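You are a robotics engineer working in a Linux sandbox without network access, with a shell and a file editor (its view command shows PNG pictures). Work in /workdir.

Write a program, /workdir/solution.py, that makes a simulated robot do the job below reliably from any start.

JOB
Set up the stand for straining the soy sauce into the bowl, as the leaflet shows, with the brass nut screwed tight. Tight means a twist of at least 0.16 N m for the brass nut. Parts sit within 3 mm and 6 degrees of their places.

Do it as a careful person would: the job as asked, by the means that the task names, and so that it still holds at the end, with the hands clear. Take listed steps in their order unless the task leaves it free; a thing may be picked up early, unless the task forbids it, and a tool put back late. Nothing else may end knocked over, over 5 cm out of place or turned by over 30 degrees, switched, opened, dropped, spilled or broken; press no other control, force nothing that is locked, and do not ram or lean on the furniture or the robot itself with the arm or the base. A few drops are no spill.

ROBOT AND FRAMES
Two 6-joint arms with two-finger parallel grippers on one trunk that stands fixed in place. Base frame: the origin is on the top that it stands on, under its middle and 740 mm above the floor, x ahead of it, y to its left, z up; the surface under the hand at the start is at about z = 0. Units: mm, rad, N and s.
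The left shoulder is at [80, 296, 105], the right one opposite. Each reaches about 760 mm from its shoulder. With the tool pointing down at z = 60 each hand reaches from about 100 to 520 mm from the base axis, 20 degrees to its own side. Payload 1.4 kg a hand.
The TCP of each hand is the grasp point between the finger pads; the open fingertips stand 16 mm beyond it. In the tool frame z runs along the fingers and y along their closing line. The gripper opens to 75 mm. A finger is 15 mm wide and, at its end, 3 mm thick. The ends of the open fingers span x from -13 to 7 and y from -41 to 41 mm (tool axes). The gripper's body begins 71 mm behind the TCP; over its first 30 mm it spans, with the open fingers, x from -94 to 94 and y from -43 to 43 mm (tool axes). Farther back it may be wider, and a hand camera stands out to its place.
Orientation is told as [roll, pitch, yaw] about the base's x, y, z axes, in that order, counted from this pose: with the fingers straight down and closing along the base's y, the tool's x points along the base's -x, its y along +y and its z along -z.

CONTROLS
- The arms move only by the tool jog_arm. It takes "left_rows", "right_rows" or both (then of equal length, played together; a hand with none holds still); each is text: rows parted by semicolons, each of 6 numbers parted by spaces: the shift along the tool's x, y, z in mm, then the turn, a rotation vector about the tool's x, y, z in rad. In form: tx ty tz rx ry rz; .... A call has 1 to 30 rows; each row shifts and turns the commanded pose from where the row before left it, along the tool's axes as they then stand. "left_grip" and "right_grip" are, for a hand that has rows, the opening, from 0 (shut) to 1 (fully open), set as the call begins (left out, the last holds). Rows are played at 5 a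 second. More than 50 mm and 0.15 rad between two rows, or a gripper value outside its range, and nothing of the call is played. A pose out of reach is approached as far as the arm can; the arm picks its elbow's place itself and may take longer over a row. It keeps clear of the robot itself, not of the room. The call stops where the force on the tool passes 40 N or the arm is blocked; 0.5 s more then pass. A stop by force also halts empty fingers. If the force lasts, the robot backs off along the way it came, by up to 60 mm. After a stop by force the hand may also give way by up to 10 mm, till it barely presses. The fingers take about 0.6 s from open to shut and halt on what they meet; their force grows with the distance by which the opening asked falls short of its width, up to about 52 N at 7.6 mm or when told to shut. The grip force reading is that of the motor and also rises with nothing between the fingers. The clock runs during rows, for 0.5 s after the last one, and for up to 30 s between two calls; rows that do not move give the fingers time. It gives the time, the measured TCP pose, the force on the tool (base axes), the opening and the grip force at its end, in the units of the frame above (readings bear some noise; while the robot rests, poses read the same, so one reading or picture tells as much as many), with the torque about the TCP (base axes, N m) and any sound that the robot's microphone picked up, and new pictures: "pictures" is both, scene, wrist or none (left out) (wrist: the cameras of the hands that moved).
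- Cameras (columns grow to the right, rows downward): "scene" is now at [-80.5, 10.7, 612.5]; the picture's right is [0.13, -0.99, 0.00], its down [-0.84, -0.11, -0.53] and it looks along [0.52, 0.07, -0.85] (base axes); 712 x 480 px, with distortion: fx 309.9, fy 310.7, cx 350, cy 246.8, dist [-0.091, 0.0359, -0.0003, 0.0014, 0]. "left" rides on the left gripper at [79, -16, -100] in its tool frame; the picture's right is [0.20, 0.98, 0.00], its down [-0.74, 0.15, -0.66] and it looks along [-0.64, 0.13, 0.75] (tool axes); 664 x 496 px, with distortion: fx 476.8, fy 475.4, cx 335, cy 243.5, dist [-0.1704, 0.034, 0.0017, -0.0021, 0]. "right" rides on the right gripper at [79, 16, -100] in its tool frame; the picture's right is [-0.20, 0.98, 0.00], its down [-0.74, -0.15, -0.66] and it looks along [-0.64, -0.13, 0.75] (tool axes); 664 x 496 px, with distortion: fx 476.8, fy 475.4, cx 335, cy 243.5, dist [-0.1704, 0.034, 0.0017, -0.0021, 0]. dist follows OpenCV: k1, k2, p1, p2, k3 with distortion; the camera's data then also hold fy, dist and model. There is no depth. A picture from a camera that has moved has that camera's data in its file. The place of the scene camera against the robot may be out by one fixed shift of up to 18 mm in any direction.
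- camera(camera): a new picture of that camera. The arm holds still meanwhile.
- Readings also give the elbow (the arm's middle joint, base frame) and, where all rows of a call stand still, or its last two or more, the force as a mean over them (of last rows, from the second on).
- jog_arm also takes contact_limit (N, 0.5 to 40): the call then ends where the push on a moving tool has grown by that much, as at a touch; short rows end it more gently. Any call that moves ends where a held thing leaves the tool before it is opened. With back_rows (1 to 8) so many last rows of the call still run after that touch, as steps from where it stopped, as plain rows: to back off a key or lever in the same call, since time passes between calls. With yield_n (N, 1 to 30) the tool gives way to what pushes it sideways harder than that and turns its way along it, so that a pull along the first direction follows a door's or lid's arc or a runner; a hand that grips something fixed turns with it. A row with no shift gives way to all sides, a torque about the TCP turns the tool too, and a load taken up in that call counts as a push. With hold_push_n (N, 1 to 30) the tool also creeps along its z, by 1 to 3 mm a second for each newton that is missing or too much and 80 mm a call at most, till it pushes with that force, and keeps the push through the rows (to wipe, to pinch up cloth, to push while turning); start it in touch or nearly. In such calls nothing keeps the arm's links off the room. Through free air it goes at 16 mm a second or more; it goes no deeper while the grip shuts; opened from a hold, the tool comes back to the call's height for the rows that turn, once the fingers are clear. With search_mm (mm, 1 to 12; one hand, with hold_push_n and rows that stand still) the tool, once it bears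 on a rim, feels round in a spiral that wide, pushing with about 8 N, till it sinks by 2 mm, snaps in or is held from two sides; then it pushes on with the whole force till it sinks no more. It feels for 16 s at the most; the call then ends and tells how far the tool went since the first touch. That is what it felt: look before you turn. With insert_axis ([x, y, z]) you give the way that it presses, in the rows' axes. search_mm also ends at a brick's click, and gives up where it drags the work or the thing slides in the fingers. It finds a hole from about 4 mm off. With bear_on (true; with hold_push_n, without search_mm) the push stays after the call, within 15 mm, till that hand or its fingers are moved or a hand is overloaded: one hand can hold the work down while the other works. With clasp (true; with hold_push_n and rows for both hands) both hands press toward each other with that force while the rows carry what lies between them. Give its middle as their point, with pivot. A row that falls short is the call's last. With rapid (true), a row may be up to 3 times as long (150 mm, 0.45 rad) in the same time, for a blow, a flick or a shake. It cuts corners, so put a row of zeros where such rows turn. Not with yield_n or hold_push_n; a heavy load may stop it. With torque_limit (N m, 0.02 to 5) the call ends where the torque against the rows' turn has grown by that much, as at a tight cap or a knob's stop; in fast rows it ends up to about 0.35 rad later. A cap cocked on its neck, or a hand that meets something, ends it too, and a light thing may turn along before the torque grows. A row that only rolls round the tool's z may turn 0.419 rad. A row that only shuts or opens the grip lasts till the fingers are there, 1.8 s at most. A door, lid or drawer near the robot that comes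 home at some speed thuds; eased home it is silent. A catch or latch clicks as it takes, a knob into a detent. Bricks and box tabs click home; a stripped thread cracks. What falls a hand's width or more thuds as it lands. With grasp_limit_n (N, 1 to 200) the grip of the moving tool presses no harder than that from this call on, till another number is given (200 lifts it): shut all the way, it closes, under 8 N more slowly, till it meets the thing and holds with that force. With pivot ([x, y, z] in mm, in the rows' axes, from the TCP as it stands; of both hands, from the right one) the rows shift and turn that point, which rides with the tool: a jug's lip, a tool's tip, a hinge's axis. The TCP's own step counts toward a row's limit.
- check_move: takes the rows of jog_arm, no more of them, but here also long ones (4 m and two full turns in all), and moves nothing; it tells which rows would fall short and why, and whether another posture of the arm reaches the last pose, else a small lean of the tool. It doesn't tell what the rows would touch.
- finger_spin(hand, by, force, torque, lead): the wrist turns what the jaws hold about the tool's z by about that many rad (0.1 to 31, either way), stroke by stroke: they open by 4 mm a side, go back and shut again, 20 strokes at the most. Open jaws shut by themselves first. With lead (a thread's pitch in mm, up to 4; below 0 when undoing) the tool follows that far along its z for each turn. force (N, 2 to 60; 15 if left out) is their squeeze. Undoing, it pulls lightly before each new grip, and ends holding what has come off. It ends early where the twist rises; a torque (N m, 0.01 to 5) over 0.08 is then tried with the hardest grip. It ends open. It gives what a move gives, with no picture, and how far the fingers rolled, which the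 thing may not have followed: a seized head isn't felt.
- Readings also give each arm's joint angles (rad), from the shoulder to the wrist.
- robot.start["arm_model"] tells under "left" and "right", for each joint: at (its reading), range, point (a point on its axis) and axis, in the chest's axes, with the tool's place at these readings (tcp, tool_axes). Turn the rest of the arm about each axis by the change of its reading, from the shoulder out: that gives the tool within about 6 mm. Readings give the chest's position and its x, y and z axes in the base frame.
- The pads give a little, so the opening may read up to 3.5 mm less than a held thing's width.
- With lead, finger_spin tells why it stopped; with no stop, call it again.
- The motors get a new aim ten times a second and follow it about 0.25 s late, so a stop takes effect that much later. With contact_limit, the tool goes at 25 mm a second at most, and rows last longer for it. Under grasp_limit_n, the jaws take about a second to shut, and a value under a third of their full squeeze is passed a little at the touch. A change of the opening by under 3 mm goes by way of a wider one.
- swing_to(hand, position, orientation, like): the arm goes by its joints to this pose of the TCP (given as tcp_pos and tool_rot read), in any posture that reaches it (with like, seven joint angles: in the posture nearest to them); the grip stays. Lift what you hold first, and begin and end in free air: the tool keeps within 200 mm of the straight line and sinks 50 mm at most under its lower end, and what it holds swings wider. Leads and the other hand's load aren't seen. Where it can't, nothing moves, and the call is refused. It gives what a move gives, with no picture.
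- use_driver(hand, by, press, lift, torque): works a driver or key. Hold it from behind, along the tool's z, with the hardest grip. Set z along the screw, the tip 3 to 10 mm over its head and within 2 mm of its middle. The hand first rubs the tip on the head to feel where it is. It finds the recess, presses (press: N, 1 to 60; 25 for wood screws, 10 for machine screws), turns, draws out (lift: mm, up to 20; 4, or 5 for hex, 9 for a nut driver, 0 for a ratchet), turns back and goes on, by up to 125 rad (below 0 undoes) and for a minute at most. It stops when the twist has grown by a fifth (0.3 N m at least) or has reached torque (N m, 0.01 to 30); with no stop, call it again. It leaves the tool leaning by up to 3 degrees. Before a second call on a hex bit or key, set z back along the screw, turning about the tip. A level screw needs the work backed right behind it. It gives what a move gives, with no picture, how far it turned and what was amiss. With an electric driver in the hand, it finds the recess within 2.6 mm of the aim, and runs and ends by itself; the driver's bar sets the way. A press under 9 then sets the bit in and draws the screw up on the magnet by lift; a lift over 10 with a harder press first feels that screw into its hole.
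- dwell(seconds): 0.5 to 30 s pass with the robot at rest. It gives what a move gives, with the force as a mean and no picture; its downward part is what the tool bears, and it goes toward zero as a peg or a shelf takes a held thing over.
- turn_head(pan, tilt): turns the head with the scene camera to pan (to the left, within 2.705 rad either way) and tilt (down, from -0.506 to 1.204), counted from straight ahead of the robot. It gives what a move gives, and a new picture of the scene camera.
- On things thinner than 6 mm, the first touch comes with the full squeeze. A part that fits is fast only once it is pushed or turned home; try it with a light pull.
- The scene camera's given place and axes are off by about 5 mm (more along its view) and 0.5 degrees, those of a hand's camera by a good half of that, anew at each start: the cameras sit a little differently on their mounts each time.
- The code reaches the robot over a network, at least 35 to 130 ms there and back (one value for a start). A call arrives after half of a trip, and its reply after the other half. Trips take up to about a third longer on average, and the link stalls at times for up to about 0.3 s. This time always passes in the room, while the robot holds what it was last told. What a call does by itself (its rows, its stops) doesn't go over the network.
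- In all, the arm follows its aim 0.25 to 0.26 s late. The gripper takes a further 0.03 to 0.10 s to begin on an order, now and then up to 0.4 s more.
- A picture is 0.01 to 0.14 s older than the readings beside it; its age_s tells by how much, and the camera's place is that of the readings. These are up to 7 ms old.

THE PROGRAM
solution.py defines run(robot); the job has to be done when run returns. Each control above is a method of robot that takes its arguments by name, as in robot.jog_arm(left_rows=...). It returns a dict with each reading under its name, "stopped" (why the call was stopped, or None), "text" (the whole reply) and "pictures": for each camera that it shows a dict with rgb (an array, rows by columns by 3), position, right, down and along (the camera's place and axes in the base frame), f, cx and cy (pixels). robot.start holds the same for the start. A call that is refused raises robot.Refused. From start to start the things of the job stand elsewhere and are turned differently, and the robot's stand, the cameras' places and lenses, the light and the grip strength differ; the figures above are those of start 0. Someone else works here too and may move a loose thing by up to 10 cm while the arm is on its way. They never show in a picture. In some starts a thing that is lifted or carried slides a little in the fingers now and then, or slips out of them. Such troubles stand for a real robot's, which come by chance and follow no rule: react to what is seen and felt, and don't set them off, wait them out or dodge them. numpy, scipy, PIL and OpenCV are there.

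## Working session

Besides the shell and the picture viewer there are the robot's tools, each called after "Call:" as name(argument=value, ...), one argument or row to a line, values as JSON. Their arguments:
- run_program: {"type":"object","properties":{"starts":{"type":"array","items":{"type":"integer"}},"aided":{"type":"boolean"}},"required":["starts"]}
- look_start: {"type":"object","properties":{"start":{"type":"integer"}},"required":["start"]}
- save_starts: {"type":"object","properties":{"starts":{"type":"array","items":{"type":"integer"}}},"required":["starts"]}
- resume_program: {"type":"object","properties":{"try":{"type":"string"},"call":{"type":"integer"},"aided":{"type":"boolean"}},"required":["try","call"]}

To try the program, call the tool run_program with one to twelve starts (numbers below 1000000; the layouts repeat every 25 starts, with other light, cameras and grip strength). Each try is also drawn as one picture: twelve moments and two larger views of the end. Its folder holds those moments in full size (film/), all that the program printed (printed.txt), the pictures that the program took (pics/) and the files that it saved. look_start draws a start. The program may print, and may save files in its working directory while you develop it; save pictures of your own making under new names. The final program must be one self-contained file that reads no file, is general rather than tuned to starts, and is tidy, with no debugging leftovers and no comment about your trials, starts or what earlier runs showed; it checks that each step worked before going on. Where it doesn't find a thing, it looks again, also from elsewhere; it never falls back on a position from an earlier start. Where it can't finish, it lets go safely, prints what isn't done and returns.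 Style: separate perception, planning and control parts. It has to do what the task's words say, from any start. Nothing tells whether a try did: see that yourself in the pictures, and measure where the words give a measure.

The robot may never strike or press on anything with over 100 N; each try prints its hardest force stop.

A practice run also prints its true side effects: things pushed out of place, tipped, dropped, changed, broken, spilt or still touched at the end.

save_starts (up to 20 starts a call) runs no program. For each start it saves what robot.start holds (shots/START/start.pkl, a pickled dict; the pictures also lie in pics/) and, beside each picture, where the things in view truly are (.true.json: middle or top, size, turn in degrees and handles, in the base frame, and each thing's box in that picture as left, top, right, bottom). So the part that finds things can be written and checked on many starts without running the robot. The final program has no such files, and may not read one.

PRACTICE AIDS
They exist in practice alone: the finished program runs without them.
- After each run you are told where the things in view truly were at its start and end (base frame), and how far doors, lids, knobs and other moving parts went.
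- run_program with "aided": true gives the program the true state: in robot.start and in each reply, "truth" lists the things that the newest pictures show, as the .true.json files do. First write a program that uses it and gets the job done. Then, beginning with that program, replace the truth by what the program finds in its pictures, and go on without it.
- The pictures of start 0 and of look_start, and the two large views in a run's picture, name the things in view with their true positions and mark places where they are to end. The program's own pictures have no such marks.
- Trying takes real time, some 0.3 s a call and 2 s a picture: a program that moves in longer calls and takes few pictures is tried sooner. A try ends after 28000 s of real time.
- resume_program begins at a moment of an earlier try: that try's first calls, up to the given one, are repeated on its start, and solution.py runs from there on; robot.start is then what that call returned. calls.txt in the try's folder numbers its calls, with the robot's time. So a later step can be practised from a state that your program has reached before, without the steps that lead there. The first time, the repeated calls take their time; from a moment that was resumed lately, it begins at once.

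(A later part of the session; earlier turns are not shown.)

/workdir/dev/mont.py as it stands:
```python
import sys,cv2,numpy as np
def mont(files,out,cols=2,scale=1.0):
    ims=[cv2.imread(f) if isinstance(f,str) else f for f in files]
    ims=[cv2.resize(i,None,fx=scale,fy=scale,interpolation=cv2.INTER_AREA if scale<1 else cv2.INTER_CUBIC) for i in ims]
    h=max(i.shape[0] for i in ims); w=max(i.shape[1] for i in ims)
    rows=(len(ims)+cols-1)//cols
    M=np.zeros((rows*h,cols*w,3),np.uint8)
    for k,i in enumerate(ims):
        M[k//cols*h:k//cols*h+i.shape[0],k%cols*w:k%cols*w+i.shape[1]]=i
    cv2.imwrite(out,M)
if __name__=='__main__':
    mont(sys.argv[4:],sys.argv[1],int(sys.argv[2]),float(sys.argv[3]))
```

View /workdir/view/m1.png

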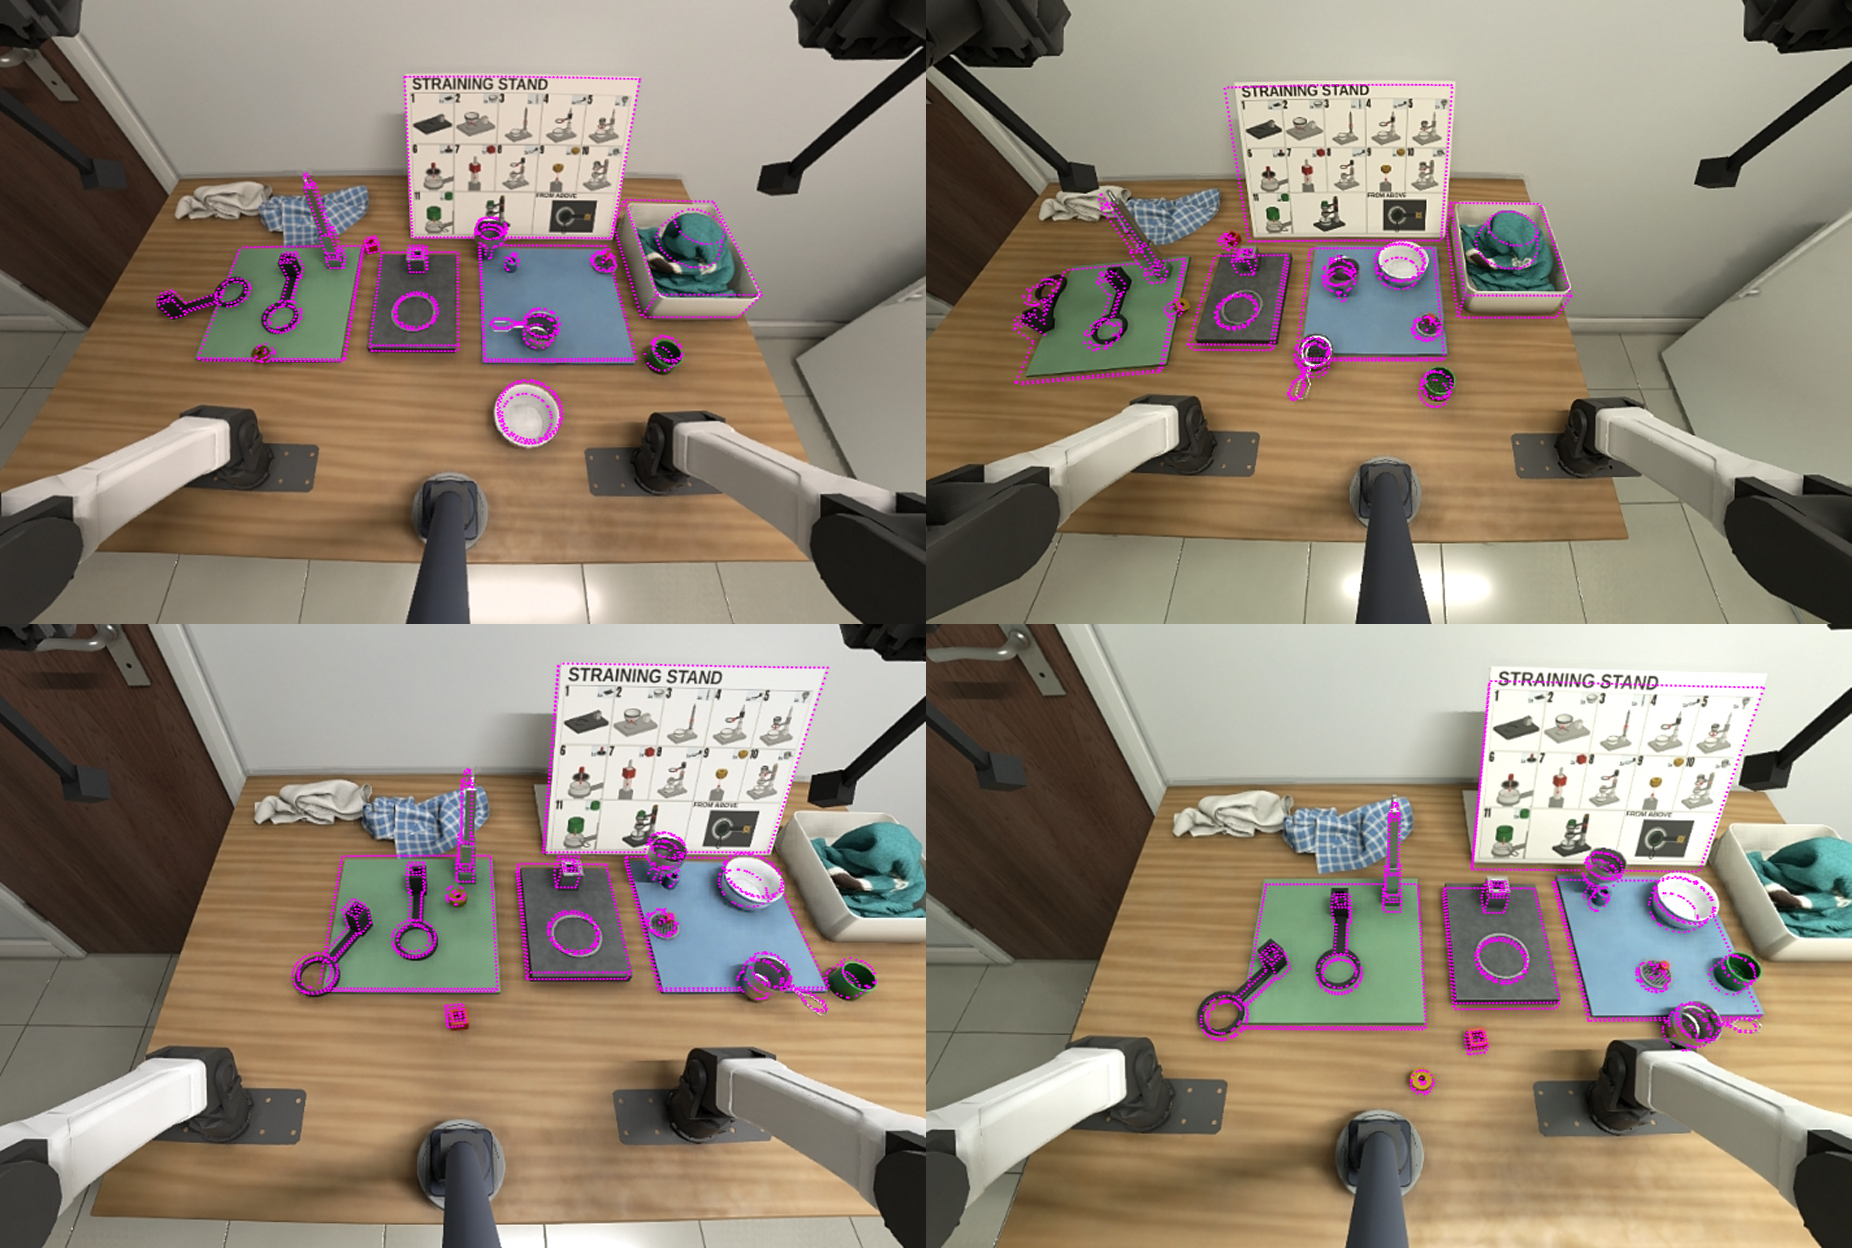

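```bash
cd /workdir; ls; ls src dev; wc -l src/*.py; cat build.py; cat src/00_head.py src/10_geometry.py
```

```text
build.py
dev
pics
runs
shots
solution.py
src
start0
view
dev:
ba.py
ba0.pkl
ba1.pkl
basic.py
err.py
err2.py
fing.pkl
fing.py
k0.py
leaf.py
load0.py
mont.py
shapes.py
sol.py
tru.py
vis.py

src:
00_head.py
10_geometry.py
20_robot.py
25_kit.py
30_view.py
   20 src/00_head.py
  253 src/10_geometry.py
  123 src/20_robot.py
  117 src/25_kit.py
  135 src/30_view.py
  648 total
import glob,sys
src='\n\n'.join(open(f).read() for f in sorted(glob.glob('/workdir/src/*.py')))
open('/workdir/dev/sol.py','w').write(src)
if len(sys.argv)>1:
    if sys.argv[1]=='final': open('/workdir/solution.py','w').write(src)
    else: open('/workdir/solution.py','w').write(src+'\n\n'+'\n\n'.join(open(f).read() for f in sys.argv[1:]))
"""Set up the straining stand as its leaflet shows.

Units are mm, rad, N and s; poses are 4 x 4 matrices.  The file has these parts:

  models      geometry, the shapes of the kit and the robot's own build
  perception  finds things by fitting their outlines to pictures, and learns
              from the same fits where the arms and cameras truly are
  planning    grips, regrasps, viewpoints and collision-free paths
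  control     moves the soft, rubbing joints to where a plan wants them
  the job     the leaflet's steps, each checked before the next begins
"""
import heapq
import itertools
from dataclasses import dataclass, field
from functools import cached_property, lru_cache

import cv2
import numpy as np
from scipy.spatial import ConvexHull
from scipy.spatial.transform import Rotation
# =============================================================================
# Models: geometry
# =============================================================================

X, Y, Z = 0, 1, 2
UP = np.array([0.0, 0.0, 1.0])


class Setback(Exception):
    """Something did not go as planned; the caller may look again and retry."""


def shift(x, y, z):
    """Poses that shift by the given amounts."""
    offset = np.stack(np.broadcast_arrays(x, y, z), -1)
    pose = np.tile(np.eye(4), offset.shape[:-1] + (1, 1))
    pose[..., :3, 3] = offset
    return pose


def turn(axis, angle):
    """Poses that turn about a coordinate axis."""
    i, j = (axis + 1) % 3, (axis + 2) % 3
    pose = np.tile(np.eye(4), np.shape(angle) + (1, 1))
    pose[..., i, i] = pose[..., j, j] = np.cos(angle)
    pose[..., j, i] = np.sin(angle)
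    pose[..., i, j] = -np.sin(angle)
    return pose


def circle(count):
    """Evenly spaced turns about z."""
    return turn(Z, np.arange(count) * 2 * np.pi / count)


def products(*factors):
    """Every product of one pose from each factor, as a flat array."""
    result = np.eye(4)[None]
    for factor in factors:
        result = (result[:, None] @ np.reshape(factor, (1, -1, 4, 4))).reshape(-1, 4, 4)
    return result


def inverse(pose):
    result = pose.copy()
    result[..., :3, :3] = np.swapaxes(pose[..., :3, :3], -1, -2)
    result[..., :3, 3:] = -result[..., :3, :3] @ pose[..., :3, 3:]
    return result


def apply(pose, points):
    """Points (n x 3) as carried by one pose or by each of many."""
    return points @ np.swapaxes(pose[..., :3, :3], -1, -2) + pose[..., None, :3, 3]


def from_step(step):
    """The pose for a step: a shift and a rotation vector."""
    step = np.asarray(step, float)
    pose = shift(step[..., 0], step[..., 1], step[..., 2])
    rotation = Rotation.from_rotvec(step[..., 3:].reshape(-1, 3))
    pose[..., :3, :3] = rotation.as_matrix().reshape(step.shape[:-1] + (3, 3))
    return pose


def to_step(pose):
    rotation = Rotation.from_matrix(pose[..., :3, :3].reshape(-1, 3, 3))
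    return np.concatenate([pose[..., :3, 3], rotation.as_rotvec().reshape(pose.shape[:-2] + (3,))], -1)


def adjoint(pose):
    """Carries a small step from a pose's own axes to the axes it is given in."""
    result = np.zeros((6, 6))
    result[:3, :3] = result[3:, 3:] = pose[:3, :3]
    result[:3, 3:] = np.cross(pose[:3, 3], pose[:3, :3].T).T
    return result


def norm(vectors):
    return np.linalg.norm(vectors, axis=-1)


def unit(vectors):
    return vectors / np.maximum(norm(vectors), 1e-12)[..., None]


def tilt_of(pose):
    """The angle between a pose's z and the vertical."""
    return np.arccos(np.clip(pose[..., 2, 2], -1, 1))


def spread(shift_sd, turn_sd):
    """The covariance of a step with these standard deviations."""
    return np.diag(np.r_[np.broadcast_to(shift_sd, 3), np.broadcast_to(turn_sd, 3)] ** 2.0)


def segment_distance(points, start, end):
    """Distance of points from line segments (broadcast against each other)."""
    along = end - start
    share = ((points - start) * along).sum(-1) / np.maximum((along * along).sum(-1), 1e-9)
    return norm(points - start - np.clip(share, 0, 1)[..., None] * along)


class Piece:
    """A closed triangle mesh with a colour and, if it is an obstacle, a distance function."""

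    def __init__(self, vertices, faces, colour=None, distance=None):
        self.vertices, self.faces, self.colour, self.distance = vertices, faces, colour, distance

    def moved(self, pose):
        back = inverse(pose)
        return Piece(apply(pose, self.vertices), self.faces, self.colour,
                     lambda points: self.distance(apply(back, points)))


def skin(rings):
    """Vertices and faces that join a closed series of counter-clockwise rings."""
    vertices, index = np.unique(np.round(np.reshape(rings, (-1, 3)), 6) + 0.0, axis=0, return_inverse=True)
    a = index.reshape(np.shape(rings)[:2])
    b, c, d = np.roll(a, -1, 1), np.roll(a, (-1, -1), (0, 1)), np.roll(a, -1, 0)
    faces = np.stack([a, b, c, a, c, d], -1).reshape(-1, 3)
    return vertices, faces[(faces != np.roll(faces, 1, 1)).all(1)]


def lathe(profile, colour=None, sides=40):
    """A solid of revolution from a counter-clockwise (radius, height) loop; square with 4 sides."""
    profile = np.array(profile, float)
    angles = (np.arange(sides) + 0.5) * 2 * np.pi / sides
    corner = np.sqrt(2) if sides == 4 else 1.0
    rings = [np.c_[r * corner * np.cos(angles), r * corner * np.sin(angles), np.full(sides, z)] for r, z in profile]

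    low, high, cell = np.array([0, profile[:, 1].min() - 40]), profile.max(0) + 40, 0.5
    grid = np.stack(np.meshgrid(*[np.arange(a, b, cell) for a, b in zip(low, high)], indexing="ij"), -1)
    edges = [(a, b) for a, b in zip(profile, np.roll(profile, -1, 0)) if a[0] or b[0]]
    table = np.min([segment_distance(grid, a, b) for a, b in edges], 0)
    inside = np.zeros(table.shape, np.uint8)
    cv2.fillPoly(inside, [np.round((profile - low) / cell)[:, ::-1].astype(np.int32)], 1)
    table[inside > 0] *= -1

    def distance(points):
        radius = np.abs(points[:, :2]).max(1) if sides == 4 else np.hypot(points[:, 0], points[:, 1])
        index = np.clip((np.c_[radius, points[:, 2]] - low) / cell + 0.5, 0, np.array(table.shape) - 1).astype(int)
        return table[index[:, 0], index[:, 1]]

    return Piece(*skin(rings), colour, distance)


def tube(outer, inner, bottom, top, colour=None, sides=40):
    return lathe([(inner, bottom), (outer, bottom), (outer, top), (inner, top)], colour, sides)


def box(low, high, colour=None):
    middle, half = np.add(low, high) / 2, np.subtract(high, low) / 2
    corners = np.array([(1, 1), (-1, 1), (-1, -1), (1, -1)])
    rings = [middle + half * np.c_[corners * size, np.full(4, z)] for size, z in [(0, -1), (1, -1), (1, 1), (0, 1)]]

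    def distance(points):
        beyond = np.abs(points - middle) - half
        return norm(np.maximum(beyond, 0)) + np.minimum(beyond.max(1), 0)

    return Piece(*skin(rings), colour, distance)


def wire(start, end, height, radius):
    """A level piece of round wire between two points of the x-y plane."""
    a, b = np.r_[start, height], np.r_[end, height]
    side = unit(np.cross(UP, b - a))
    angles = np.arange(12)[:, None] * np.pi / 6
    ring = radius * (np.cos(angles) * side + np.sin(angles) * UP)
    return Piece(*skin([a + 0 * ring, a + ring, b + ring, b + 0 * ring]), None,
                 lambda points: segment_distance(points, a, b) - radius)


class Solid:
    """A rigid shape made of pieces: its outline for the cameras, its bulk for the planner."""

    def __init__(self, *pieces):
        self.pieces = pieces
        starts = np.cumsum([0] + [len(piece.vertices) for piece in pieces])
        self.vertices = np.vstack([piece.vertices for piece in pieces])
        self.faces = np.vstack([piece.faces + start for piece, start in zip(pieces, starts)])
        self.colours = np.concatenate([[piece.colour or ""] * len(piece.faces) for piece in pieces])
        corners = self.vertices[self.faces]
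        crossed = np.cross(corners[:, 1] - corners[:, 0], corners[:, 2] - corners[:, 0])
        self.normals, self.areas = unit(crossed), norm(crossed) / 2
        ends = np.sort(np.stack([self.faces, np.roll(self.faces, -1, 1)], -1).reshape(-1, 2), 1)
        order = np.lexsort(ends.T)
        neighbours = (order // 3).reshape(-1, 2)
        flatness = (self.normals[neighbours[:, 0]] * self.normals[neighbours[:, 1]]).sum(1)
        bent = flatness < 0.99999
        self.edges, self.neighbours, self.creased = ends[order[::2]][bent], neighbours[bent], flatness[bent] < 0.8
        self.low, self.high = self.vertices.min(0), self.vertices.max(0)
        self.corners = np.array(list(itertools.product(*zip(self.low, self.high))))
        self.middle = (self.low + self.high) / 2
        self.radius = norm(self.vertices - self.middle).max()

    def distance(self, points):
        """Signed distance of points, in the solid's own axes, from its surface."""
        return np.min([piece.distance(points) for piece in self.pieces], 0)

    def scatter(self, count):
        """Points spread evenly over the surface, and the faces they lie on."""
        faces = np.searchsorted(np.cumsum(self.areas), (np.arange(count) + 0.5) * self.areas.sum() / count)
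        weights = np.random.default_rng(0).dirichlet(np.ones(3), count)
        return (self.vertices[self.faces[faces]] * weights[..., None]).sum(1), faces

    @cached_property
    def patches(self):
        """Sample points of the coloured faces: places, normals, colours and the area each stands for."""
        points, faces = self.scatter(300)
        keep = self.colours[faces] != ""
        return points[keep], self.normals[faces[keep]], self.colours[faces[keep]], self.areas.sum() / 300

    @cached_property
    def cloud(self):
        """Some hundred surface points that stand for the solid when it is carried."""
        points = np.vstack([self.vertices, self.scatter(2000)[0]])
        chosen, nearest = [0], norm(points - points[0])
        while len(chosen) < 140:
            chosen.append(nearest.argmax())
            nearest = np.minimum(nearest, norm(points - points[chosen[-1]]))
        return points[chosen]

    def facing(self, eye):
        """Which faces look toward a point given in the solid's axes."""
        return ((eye - self.vertices[self.faces[:, 0]]) * self.normals).sum(1) > 0

    def hides(self, pose, points):
        """Which points lie behind the solid; pose and points are in a camera's axes."""
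        middle = apply(pose, self.middle[None])[0]
        hidden = segment_distance(middle, np.zeros(3), points) < self.radius
        if hidden.any():
            corners = apply(pose, self.vertices)[self.faces[self.facing(inverse(pose)[:3, 3])]]
            duals = np.cross(np.roll(corners, -1, 1), np.roll(corners, -2, 1))
            volumes = (duals[:, 0] * corners[:, 0]).sum(1)
            duals = (duals[abs(volumes) > 1e-3] / volumes[abs(volumes) > 1e-3, None, None]).astype(np.float32)
            rays = points[hidden].astype(np.float32)
            a, b, c = (rays @ duals[:, i].T for i in range(3))
            behind = a + b + c > 1 + 0.4 / norm(rays)[:, None]
            hidden[hidden] = ((a >= 0) & (b >= 0) & (c >= 0) & behind).any(1)
        return hidden

    def outline(self, pose, angle_step, creases=True):
        """Points and directions, in the solid's axes, along the contours that a camera would see."""
        facing = self.facing(inverse(pose)[:3, 3])[self.neighbours]
        edges = self.edges[(facing[:, 0] != facing[:, 1]) | (self.creased & facing[:, 0] & creases)]
        ends = apply(pose, self.vertices)[edges]
        middles = ends.mean(1)
        lengths = norm(np.cross(ends[:, 1] - ends[:, 0], unit(middles))) / np.maximum(norm(middles), 60) / angle_step
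        total = np.cumsum(lengths)
        marks = np.arange(0.5, lengths.sum())
        index = np.searchsorted(total, marks)
        start, end = self.vertices[edges[index, 0]], self.vertices[edges[index, 1]]
        return end - (end - start) * ((total[index] - marks) / lengths[index])[:, None], unit(end - start)
```

```bash
cd /workdir; cat src/20_robot.py src/25_kit.py
```

```text
# =============================================================================
# Models: the robot
# =============================================================================

SIDES = {"left": 1, "right": -1}
FULL_OPENING = 75.0
DOWN = turn(Y, np.pi)

UPPER_ARM, FOREARM, FOREARM_RISE, WRIST, SHOULDER = 264.0, 245.0, 60.0, 74.0, 20.0
JOINT_AXES = [Z, Y, Y, Y, Z, X]
JOINT_PLACES = [np.eye(4), shift(SHOULDER, 0, 0), shift(0, 0, UPPER_ARM) @ turn(Y, -np.pi / 2),
                shift(FOREARM, 0, FOREARM_RISE), shift(WRIST, 0, 0), np.eye(4)]
WRIST_TO_TOOL = turn(Y, np.pi / 2) @ shift(44, 0, 166.3)
JOINT_LOW = np.array([-2.58, -1.535, 0.035, -1.535, -1.535, -2.059])
JOINT_HIGH = np.array([2.58, 2.059, 3.054, 1.535, 1.535, 2.059])
LINK_MASSES = np.array([0.1, 1.47, 0.98, 0.47, 0.36, 0.6])
LINK_MIDDLES = np.array([(0, 0, 0), (0, 0, 132), (122, 0, 55), (55, 0, 50), (35, 0, 0), (85, 0, -5)], float)
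GRAVITY = 9.81
PARKED = np.array([0.0, -0.6, 1.45, 0.7, 0.0, 0.0])

ARM_FEET = {side: shift(60, 300 * sign, 105) for side, sign in SIDES.items()}
CAMERA_MOUNTS = {"left": from_step([78.8, -16.4, -100.1, -0.5995, -0.4880, 1.3035]),
                 "right": from_step([78.8, 16.4, -100.1, -0.5150, -0.6324, 1.6897])}

# Cross-sections of a finger in tool axes: z, front x, back x, inner y, outer y (from the pad's plane).
FINGER = np.array([(15.8, 6.4, -2.8, 0.2, 2.4), (14.8, 6.8, -4.9, 0.1, 2.9), (0.0, 6.7, -18.5, 0.3, 5.5),
                   (-11.9, 6.9, -29.2, 1.0, 7.6), (-25.0, 7.0, -41.0, 1.75, 12.9), (-38.0, 7.2, -53.2, 2.6, 18.3),
                   (-53.8, 6.4, -92.2, 3.2, 25.3), (-62.0, 7.7, -94.0, 3.2, 25.0)])

# Spheres that enclose the arm's links: link, centre, radius.
ARM_SPHERES = ([(1, (0, 0, z), 42) for z in (60, 110, 160, 210)] + [(2, (0, 0, 0), 55), (2, (20, 0, 50), 52)]
               + [(2, (x, 0, 58), 38) for x in (70, 115, 160, 205)]
               + [(3, (0, 0, 0), 48), (3, (35, 0, 40), 45), (3, (74, 0, 48), 45), (4, (0, 0, 0), 42)])
# Capsules for the robot's fixed parts: two ends and a radius.
MAST = [((0, 0, 0), (0, 0, 10), 52), ((0, 0, 0), (-60, 0, 560), 36), ((-60, 0, 590), (-60, 0, 640), 90)]


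def read_joints(reply, side):
    """The six joint angles of an arm, each about its link's own axis."""
    q, sign = reply[side + "_joint angles"], SIDES[side]
    return np.array([-sign * q[0], q[1], q[3], q[4], sign * (q[5] - np.pi / 2), -sign * q[6]])


def read_tool(reply, side):
    pose = shift(*reply[side + "_tcp_pos"])
    pose[:3, :3] = Rotation.from_euler("xyz", reply[side + "_tool_rot"]).as_matrix()
    return pose @ DOWN


def link_poses(joints):
    """The poses of the six links in the axes of the arm's foot, for one posture or many."""
    poses = [np.eye(4)]
    for index, (axis, place) in enumerate(zip(JOINT_AXES, JOINT_PLACES)):
        poses.append(poses[-1] @ place @ turn(axis, joints[..., index]))
    return np.stack(poses[1:], -3)


def tool_pose(joints):
    return link_poses(joints)[..., 5, :, :] @ WRIST_TO_TOOL


def solve_joints(tool):
    """The elbow-up posture for tool poses in the axes of the arm's foot; NaN where out of reach."""
    wrist = tool @ inverse(WRIST_TO_TOOL)
    yaw = np.arctan2(wrist[..., 1, 3], wrist[..., 0, 3])
    local = turn(Z, -yaw) @ wrist
    pitch = np.arctan2(-local[..., 2, 0], local[..., 0, 0])
    out = local[..., 0, 3] - SHOULDER - WRIST * np.cos(pitch)
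    up = local[..., 2, 3] + WRIST * np.sin(pitch)
    lower = np.hypot(FOREARM, FOREARM_RISE)
    cosine = (out ** 2 + up ** 2 - UPPER_ARM ** 2 - lower ** 2) / (2 * UPPER_ARM * lower)
    bend = np.arccos(np.where(abs(cosine) < 1, cosine, np.nan))
    shoulder = np.arctan2(out, up) - np.arctan2(lower * np.sin(bend), UPPER_ARM + lower * np.cos(bend))
    elbow = bend + np.arctan2(FOREARM_RISE, FOREARM)
    return np.stack([yaw, shoulder, elbow, pitch - shoulder - elbow + np.pi / 2,
                     np.arcsin(np.clip(local[..., 1, 0], -1, 1)), np.arctan2(-local[..., 1, 2], local[..., 1, 1])], -1)


def joint_torques(joints, link, point, force):
    """The torques (N m) that a force at a point of a link puts on the joints."""
    links = link_poses(joints)
    axes = np.stack([links[..., index, :3, axis] for index, axis in enumerate(JOINT_AXES)], -2)
    levers = apply(links[..., link, :, :], np.reshape(point, (1, 3))) - links[..., :3, 3]
    return (np.cross(levers, force) * axes).sum(-1) * (np.arange(6) <= link) / 1000


def weight_torques(joints):
    """The torques that the arm's own weight puts on its joints."""
    return sum(joint_torques(joints, link, middle, -GRAVITY * mass * UP)
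               for link, (middle, mass) in enumerate(zip(LINK_MIDDLES, LINK_MASSES)))


def tool_torques(joints, point, force):
    """The joint torques for a force (base axes) at a point given in tool axes."""
    return joint_torques(joints, 5, apply(WRIST_TO_TOOL, np.reshape(point, (1, 3))), force)


def finger_solid(opening):
    """Both fingers as the hand's camera sees them."""
    rings = [[(back, outer, z), (front, outer, z), (front, inner, z), (back, inner, z)]
             for z, front, back, inner, outer in FINGER]
    caps = [np.tile(np.mean(rings[i], 0), (4, 1)) for i in (0, -1)]
    vertices, faces = skin(np.array([caps[0], *rings, caps[1]]) + (0, opening / 2, 0))
    return Solid(Piece(vertices, faces), Piece(vertices * (1, -1, 1), faces[:, ::-1]))


@lru_cache(maxsize=None)
def hand_spheres(side, opening):
    """Spheres (centres in tool axes, radii) that cover a hand; the radii include a safety gap."""
    finger = []
    for z in (16, 12, 7, 1, -6, -14, -22, -30, -38, -46, -54, -62):
        front, back, inner, outer = (np.interp(-z, -FINGER[:, 0], FINGER[:, i]) for i in range(1, 5))
        back -= 8 * np.exp(-((z + 42) / 12) ** 2)
        layers = np.linspace(inner, outer, 2 if z > -30 else 3) + opening / 2
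        across = np.linspace(back, front, 3 + int((front - back) / 14))
        finger += [(x, y, z, np.interp(-z, (0, 60), (0, 2.5))) for x in across for y in layers
                   if y in layers[[0, -1]] or x in across[[0, -1]]]
    rack = [(x, y, -75, 13) for x in np.linspace(-88, 0, 7) for y in np.linspace(-36, 36, 5)]
    rack += [(x, y * (opening / 2 + 15), -70, 12) for x in np.linspace(-88, 0, 6) for y in (-1, 1)]
    body = [(-44, 0, -105, 38), (-44, 0, -135, 38), (-88, 10, -92, 22), (-88, -10, -92, 22)]
    body += [(x, -x / 5 * SIDES[side], -104, 12) for x in (0, 20, 40, 60)] + [(81, -17 * SIDES[side], -101, 25)]
    spheres = np.vstack([finger, np.multiply(finger, (1, -1, 1, 1)), rack, body])
    return spheres[:, :3], spheres[:, 3]
# =============================================================================
# Models: the kit and the other things on the table
# =============================================================================

ROUND, SQUARE, PLAIN = circle(24), circle(4), circle(1)
SOCKET_X, RING_REACH, BASE_HEIGHT, BOARD_HEIGHT = 70.0, 105.0, 20.0, 8.0
POST_HOLDER = shift(85, -85, BOARD_HEIGHT)


@dataclass(eq=False)
class Kind:
    """What is known beforehand about one kind of thing."""
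    solid: Solid
    symmetry: np.ndarray                         # poses that leave it looking the same
    rests: list = field(default_factory=lambda: [np.eye(4)])  # ways it can lie on a flat top
    pinches: list = field(default_factory=list)  # (pose with y along the jaws, width, steepest lean)
    mass: float = 0.0
    balance: tuple = (0.0, 0.0, 0.0)             # its centre of mass


def leaned(*degrees):
    return [turn(Y, np.radians(angle)) for angle in degrees]


def across(width, heights, directions=PLAIN):
    """Pinches straight across a part's axis."""
    return [(shift(0, 0, height) @ direction, width, np.pi) for height in heights for direction in directions]


def cup_handle():
    half = np.array([(28, 1.5), (44, 1.5), (58, 9.3), (77, 9.3), (84.5, 1.5)])
    loop = np.vstack([half, half[::-1] * (1, -1)])
    return [wire(a, b, 42, 1.1) for a, b in zip(loop, loop[1:])]


BASE = Kind(Solid(
    box((-105, -75, 0), (105, 75, BASE_HEIGHT), "slate"),
    lathe([(8.3, 20), (16, 20), (16, 59), (10.1, 59), (8.3, 57.2)], sides=4).moved(shift(SOCKET_X, 0, 0)),
    tube(39.2, 35.6, 20, 23.1).moved(shift(SOCKET_X - RING_REACH, 0, 0))), PLAIN)
GREEN_BOARD = Kind(Solid(
    box((-130, -130, 0), (130, 130, BOARD_HEIGHT), "pale green"),
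    tube(14, 8.3, 0, 26, sides=4).moved(POST_HOLDER)), PLAIN)
BLUE_BOARD = Kind(Solid(
    box((-130, -130, 0), (130, 130, BOARD_HEIGHT), "blue"),
    tube(12, 6.5, BOARD_HEIGHT, 32).moved(shift(75, 70, 0))), PLAIN)
LEAFLET = Kind(Solid(box((0, -210, 0), (3, 210, 297), "white").moved(shift(-96, 0, 1) @ turn(Y, 0.47))), PLAIN)
TUB = Kind(Solid(
    box((-120, -95, 0), (120, 95, 70)),
    lathe([(0, 70), (60, 70), (45, 115), (0, 130)], "teal", 12)), circle(2))

BOWL = Kind(
    Solid(lathe([(0, 0), (33.4, 0), (41, 9.2), (45.2, 22.4), (48.2, 41.8), (45.4, 41.8), (42.4, 22.8),
                 (38.4, 10.8), (30.3, 5.2), (0, 5.2)], "white")),
    ROUND, leaned(0, 180),
    [(shift(0, 45.2, height) @ turn(X, -0.15) @ flip, 4.0, 0.55) for height in (27, 31) for flip in circle(2)],
    0.10, (0, 0, 16))
POST = Kind(
    Solid(lathe([(0, 0), (8, 0), (8, 40), (11, 40), (11, 86), (7, 86), (7, 189), (4, 192), (0, 192)], "steel", 4),
          lathe([(0, 192), (3.8, 192), (3.8, 209), (3, 210), (0, 210)], sides=16)),
    SQUARE, leaned(0, 87.5), across(14, range(105, 176, 14)), 0.30, (0, 0, 85))
RING_ARM = Kind(
    Solid(tube(13, 7.3, 0, 44, "black", 4),
          tube(33.2, 25.3, 0, 5, "black").moved(shift(-RING_REACH, 0, 0)),
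          box((-74, -8.9, 0), (-12, 8.9, 4.99), "black")),
    PLAIN, [np.eye(4), turn(Y, np.radians(163))] + [turn(Y, 0.19) @ turn(X, side * np.pi / 2) for side in (1, -1)],
    across(26, (22, 28, 34), SQUARE), 0.07, (-38, 0, 13))
FUNNEL = Kind(
    Solid(lathe([(3, 0), (5.9, 0), (5.9, 27.3), (24.4, 51.4), (24.4, 59.2), (29, 59.2), (29, 77.4), (26.7, 77.4),
                 (26.7, 62.3), (23.6, 62.3), (23.2, 52), (3, 28)], "steel")),
    ROUND, leaned(0, 69, 180), across(58, (66, 69)), 0.05, (0, 0, 55))
DISC = Kind(
    Solid(tube(25.2, 21.4, 0, 3.2, "steel"),
          lathe([(0, 1), (21.4, 1), (21.4, 1.5), (3, 1.5), (3, 18), (0, 18)], "steel"),
          lathe([(0, 17.8), (6.8, 17.8), (6.8, 30.3), (0, 30.3)], "red", 20)),
    ROUND, leaned(0, 124), across(13.6, (21, 24)), 0.02, (0, 0, 7))
SPACER = Kind(
    Solid(tube(12, 7.4, 0, 20, "red", 4)),
    products(SQUARE, [np.eye(4), shift(0, 0, 20) @ turn(Y, np.pi)]), leaned(0, 90), across(24, (7, 10, 13)),
    0.01, (0, 0, 10))
NUT = Kind(
    Solid(lathe([(4.3, 0), (7.2, 0), (7.2, 4.9), (14.3, 4.9), (14.3, 17), (4.3, 17)], "yellow", 32)),
    ROUND, leaned(0, 35, 90, 180), across(29, (9, 11, 13)), 0.06, (0, 0, 10))
CUP = Kind(
    Solid(lathe([(0, 0), (24.3, 0), (24.3, 26.1), (29.1, 26.1), (29.1, 44.3), (26.8, 44.3), (26.8, 29),
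                 (23.6, 29), (23.0, 2.5), (0, 2.5)], "steel"), *cup_handle()),
    PLAIN, leaned(0, 180) + [turn(X, side * 1.39) for side in (1, -1)], across(58, (33, 36), ROUND),
    0.05, (4, 0, 24))
BASKET = Kind(
    Solid(lathe([(0, 0), (24.9, 0), (24.9, 33.6), (22.4, 33.6), (22.4, 2.5), (0, 2.5)], "green")),
    ROUND, leaned(0, 90, 180), across(50, (17, 22, 25)), 0.02, (0, 0, 14))

FURNITURE = {"base": BASE, "green board": GREEN_BOARD, "blue board": BLUE_BOARD, "leaflet": LEAFLET, "tub": TUB}


@dataclass
class Step:
    """One step of the leaflet: a part goes straight down onto its seat."""
    part: str
    kind: Kind
    host: str            # the thing that carries it
    seat: np.ndarray     # its pose in the host's axes
    travel: float        # from first touch to the seat
    play: float          # how far off the seat's axis it can end up


STEPS = [
    Step("bowl", BOWL, "base", shift(SOCKET_X - RING_REACH, 0, BASE_HEIGHT), 4, 1.5),
    Step("post", POST, "base", shift(SOCKET_X, 0, BASE_HEIGHT), 39, 0.3),
    Step("lower arm", RING_ARM, "post", shift(0, 0, 86), 124, 0.3),
    Step("funnel", FUNNEL, "lower arm", shift(-RING_REACH, 0, 5 - 59.2), 59, 0.7),
    Step("gauze disc", DISC, "funnel", shift(0, 0, 62.3), 15, 1.0),
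    Step("spacer", SPACER, "post", shift(0, 0, 130), 80, 0.3),
    Step("upper arm", RING_ARM, "post", shift(0, 0, 150), 60, 0.3),
    Step("nut", NUT, "post", shift(0, 0, 194), 16, 0.3),
    Step("cup", CUP, "upper arm", shift(-RING_REACH, 0, 5 - 26.1) @ turn(Z, -np.pi / 2), 26, 0.7),
    Step("basket", BASKET, "cup", shift(0, 0, 29), 15, 1.2),
]
```

```bash
cd /workdir; cat src/30_view.py dev/tru.py
```

```text
# =============================================================================
# Perception: pictures
# =============================================================================

def ramp(values, zero, one):
    return np.clip((values - zero) / (one - zero), 0, 1)


class View:
    """One picture with its lens: projection, edges and colours."""

    def __init__(self, picture):
        self.rgb = picture["rgb"]
        self.size = np.array(self.rgb.shape[1::-1])
        self.focal = np.array([picture["f"], picture["fy"]])
        self.centre = np.array([picture["cx"], picture["cy"]])
        self.distortion = np.array(picture["dist"], float)
        self.told_pose = shift(*picture["position"])
        self.told_pose[:3, :3] = Rotation.from_matrix(
            np.array([picture["right"], picture["down"], picture["along"]]).T).as_matrix()
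        self.smooth = 16 * np.sqrt(cv2.GaussianBlur(self.rgb.astype(np.float32), (0, 0), 0.7) + 8)
        self.covered = np.zeros(self.rgb.shape[:2], bool)
        self.white = np.ones(3, np.float32)
        self.colour_maps = {}

    def project(self, points):
        flat = points[..., :2] / np.maximum(points[..., 2:], 1e-3)
        square = np.minimum((flat * flat).sum(-1, keepdims=True), 2.2)
        k1, k2, p1, p2, k3 = self.distortion
        bent = (flat * (1 + square * (k1 + square * (k2 + square * k3)))
                + 2 * flat[..., :1] * flat[..., 1:] * [p1, p2] + (square + 2 * flat * flat) * [p2, p1])
        return bent * self.focal + self.centre

    def rays(self, pixels):
        matrix = np.array([[self.focal[0], 0, self.centre[0]], [0, self.focal[1], self.centre[1]], [0, 0, 1]])
        flat = cv2.undistortPointsIter(np.array(pixels, float).reshape(-1, 1, 2), matrix, self.distortion,
                                       None, None, (cv2.TERM_CRITERIA_COUNT, 20, 0))[:, 0]
        return np.c_[flat, np.ones(len(flat))]

    def lookup(self, image, pixels):
        index = np.clip(np.round(pixels), 0, self.size - 1).astype(int)
        return image[index[..., 1], index[..., 0]]

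    def shows(self, points, border=4):
        """Which points (camera axes) fall on the uncovered picture."""
        pixels = self.project(points)
        return ((norm(points[:, :2]) < 1.48 * points[:, 2]) & (points[:, 2] > 20) & (pixels > border).all(1)
                & (pixels < self.size - 1 - border).all(1) & ~self.lookup(self.covered, pixels))

    def silhouette(self, solid, pose, grow=0):
        """The pixels that a solid covers, widened by some pixels."""
        mask = np.zeros(self.covered.shape, np.uint8)
        corners = apply(pose, solid.vertices)[solid.faces[solid.facing(inverse(pose)[:3, 3])]]
        corners = corners[(corners[..., 2] > 10).all(1)]
        rims = corners[:, :, None] + (np.roll(corners, -1, 1) - corners)[:, :, None] * np.arange(3)[:, None] / 3
        for polygon in np.clip(self.project(rims.reshape(-1, 9, 3)), -4000, 4000):
            cv2.fillPoly(mask, [np.round(polygon).astype(np.int32)], 1)
        return cv2.dilate(mask, cv2.getStructuringElement(cv2.MORPH_ELLIPSE, (2 * grow + 1,) * 2)) > 0

    def contour(self, pose, points, directions):
        """Pixels and normals of contour points, and how far a step of the pose moves each along its normal."""
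        seen = apply(pose, points)
        pixels = self.project(seen)
        gradients = (self.project(seen[:, None] + 0.01 * pose[:3, :3].T) - pixels[:, None]) / 0.01
        tangents = unit((gradients * directions[..., None]).sum(1))
        normals = np.c_[tangents[:, 1], -tangents[:, 0]]
        slopes = (gradients * normals[:, None]).sum(2)
        return pixels, normals, np.c_[slopes, np.cross(points, slopes)]

    def edges(self, pixels, normals, reach):
        """The four clearest edges across each normal: their offsets, and strengths from 0 to 1."""
        offsets = np.arange(-reach - 1, reach + 1.25, 0.5)
        centres = pixels[:, None] + offsets[:, None] * normals[:, None]
        tangents = np.c_[-normals[:, 1], normals[:, 0]]
        grid = centres[:, None] + np.array([-1.5, 0, 1.5])[:, None, None] * tangents[:, None, None]
        lines = cv2.remap(self.smooth, grid.reshape(-1, len(offsets), 2).astype(np.float32), None, cv2.INTER_CUBIC,
                          borderMode=cv2.BORDER_REPLICATE).reshape(len(pixels), 3, -1, 3)
        mean = lines.mean(1)
        rise = norm(mean[:, 2:] - mean[:, :-2])
        before, here, after = rise[:, :-2], rise[:, 1:-1], rise[:, 2:]
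        peak = (here >= before) & (here > after) & ~self.lookup(self.covered, centres[:, 2:-2])
        places = offsets[2:-2] + 0.25 * peak * (before - after) / np.minimum(before - 2 * here + after, -1e-6)
        clarity = peak * np.maximum(here - norm(lines[:, 2, 2:-2] - lines[:, 0, 2:-2]) * 2 / 3 - 0.8, 0)
        best = np.argsort(-clarity, 1)[:, :4]
        return np.take_along_axis(places, best, 1), np.take_along_axis(clarity / (clarity + 4), best, 1)

    @cached_property
    def edge_maps(self):
        """For eight directions, how well each pixel suits an edge with that normal."""
        dx, dy = (cv2.Sobel(self.smooth, cv2.CV_32F, i, 1 - i) / 8 for i in (1, 0))
        xx, xy, yy = (dx * dx).sum(2), (dx * dy).sum(2), (dy * dy).sum(2)
        clarity = np.maximum(np.sqrt(xx + yy) - 0.8, 0) * ~self.covered
        angle = np.arctan2(2 * xy, xx - yy) / 2
        maps = []
        for index in range(8):
            suited = (clarity / (clarity + 4) * np.cos(angle - index * np.pi / 8) ** 16).astype(np.float32)
            suited = cv2.GaussianBlur(cv2.dilate(suited, np.ones((3, 3))), (0, 0), 1.5)
            maps.append(suited - cv2.GaussianBlur(suited, (0, 0), 10))
        return maps

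    def daylight(self):
        """The camera's colour cast, taken from the bright things in this picture."""
        pixels = self.rgb[::4, ::4].reshape(-1, 3).astype(np.float32)
        pixels = pixels[pixels.max(1) < 250]
        bright = pixels[pixels.min(1) >= np.percentile(pixels.min(1), 70)]
        return np.median(bright / bright.mean(1, keepdims=True), 0)

    def colour(self, name):
        """How well each pixel suits a named colour, from 0 to 1."""
        if name not in self.colour_maps:
            balanced = cv2.GaussianBlur(self.rgb.astype(np.float32), (0, 0), 0.6) / self.white
            level = balanced.mean(2)
            r, g, b = np.moveaxis(balanced / (level + 6)[..., None], 2, 0)
            light = level / np.percentile(level[~self.covered], 60)
            self.colour_maps[name] = (COLOURS[name](r, g, b, light) * ~self.covered).astype(np.float32)
        return self.colour_maps[name]


def greyness(r, g, b):
    return ramp(np.maximum.reduce([r, g, b]) - np.minimum.reduce([r, g, b]), 0.34, 0.2)


# Each rule takes the channels divided by their mean, and the brightness relative to the picture's.
COLOURS = {
    "red": lambda r, g, b, light: ramp(r - g, 0.7, 1.1),
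    "yellow": lambda r, g, b, light: ramp(g - b, 0.5, 0.75) * ramp(r - g, -0.1, 0.1),
    "green": lambda r, g, b, light: ramp(g - np.maximum(r, b), 0.4, 0.7),
    "pale green": lambda r, g, b, light: ramp(g - r, 0.12, 0.22) * ramp(g - b, 0.1, 0.2),
    "blue": lambda r, g, b, light: ramp(b - r, 0.2, 0.35) * ramp(b - g, 0.05, 0.12),
    "teal": lambda r, g, b, light: ramp(g - r, 0.35, 0.6) * ramp(g - b, 0.35, 0.2) * ramp(b - g, 0.2, 0.1),
    "white": lambda r, g, b, light: greyness(r, g, b) * ramp(light, 0.9, 1.15),
    "black": lambda r, g, b, light: greyness(r, g, b) * ramp(light, 0.55, 0.35),
    "slate": lambda r, g, b, light: greyness(r, g, b) * ramp(light, 1.0, 0.8),
    "steel": lambda r, g, b, light: greyness(r, g, b),
}
from sol import *
import pickle,glob,json,time
from mont import mont
np.set_printoptions(precision=2,suppress=True,linewidth=170)
KN={'catch bowl':BOWL,'square post':POST,'ring arm':RING_ARM,'steel funnel':FUNNEL,'gauze disc':DISC,'red spacer':SPACER,'strainer cup':CUP,'seed basket':BASKET,'brass nut':NUT,'blue board':BLUE_BOARD,'green board':GREEN_BOARD,'slate base':BASE,'washing tub':TUB,'straining stand leaflet':LEAFLET}
def survey_log(s): return pickle.load(open(glob.glob(f'/workdir/runs/01[12]_start{s}/log.pkl')[0],'rb'))
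def truth(L):
    out={}
    for e in L:
        for t in e['rep'].get('truth',[]):
            if t['name'] in KN: out[(t['name'],round(t['centre'][0]/30) if t['name']=='ring arm' else 0,round(t['centre'][1]/30) if t['name']=='ring arm' else 0)]=t
    return list(out.values())
def tpose(t):
    k=KN[t['name']]; yaw=np.radians(t['yaw']+(0 if k in(CUP,TUB) else 90))
    return shift(*t['centre'])@turn(Z,yaw)@shift(*-(k.solid.middle if k not in (TUB,LEAFLET) else np.array([0,0,t['centre'][2]])))
STARTS=[s for s in range(25) if s!=17]
def overlay(view,cam,items,scale=1,col=(255,0,255),im=None):
    if im is None: im=cv2.resize(view.rgb[...,::-1],None,fx=scale,fy=scale,interpolation=cv2.INTER_CUBIC)
    C=inverse(cam)
    for i,(s,M) in enumerate(items):
        P,_=s.outline(C@M,3/view.focal[0]/scale**.5); Xc=apply(C@M,P); Xc=Xc[view.shows(Xc)]
        for s2,M2 in items: Xc=Xc[~s2.hides(C@M2,Xc)]
        for u in (view.project(Xc)+.5)*scale-.5: cv2.circle(im,(int(u[0]*16),int(u[1]*16)),9,col,-1,cv2.LINE_AA,4)
    return im
```

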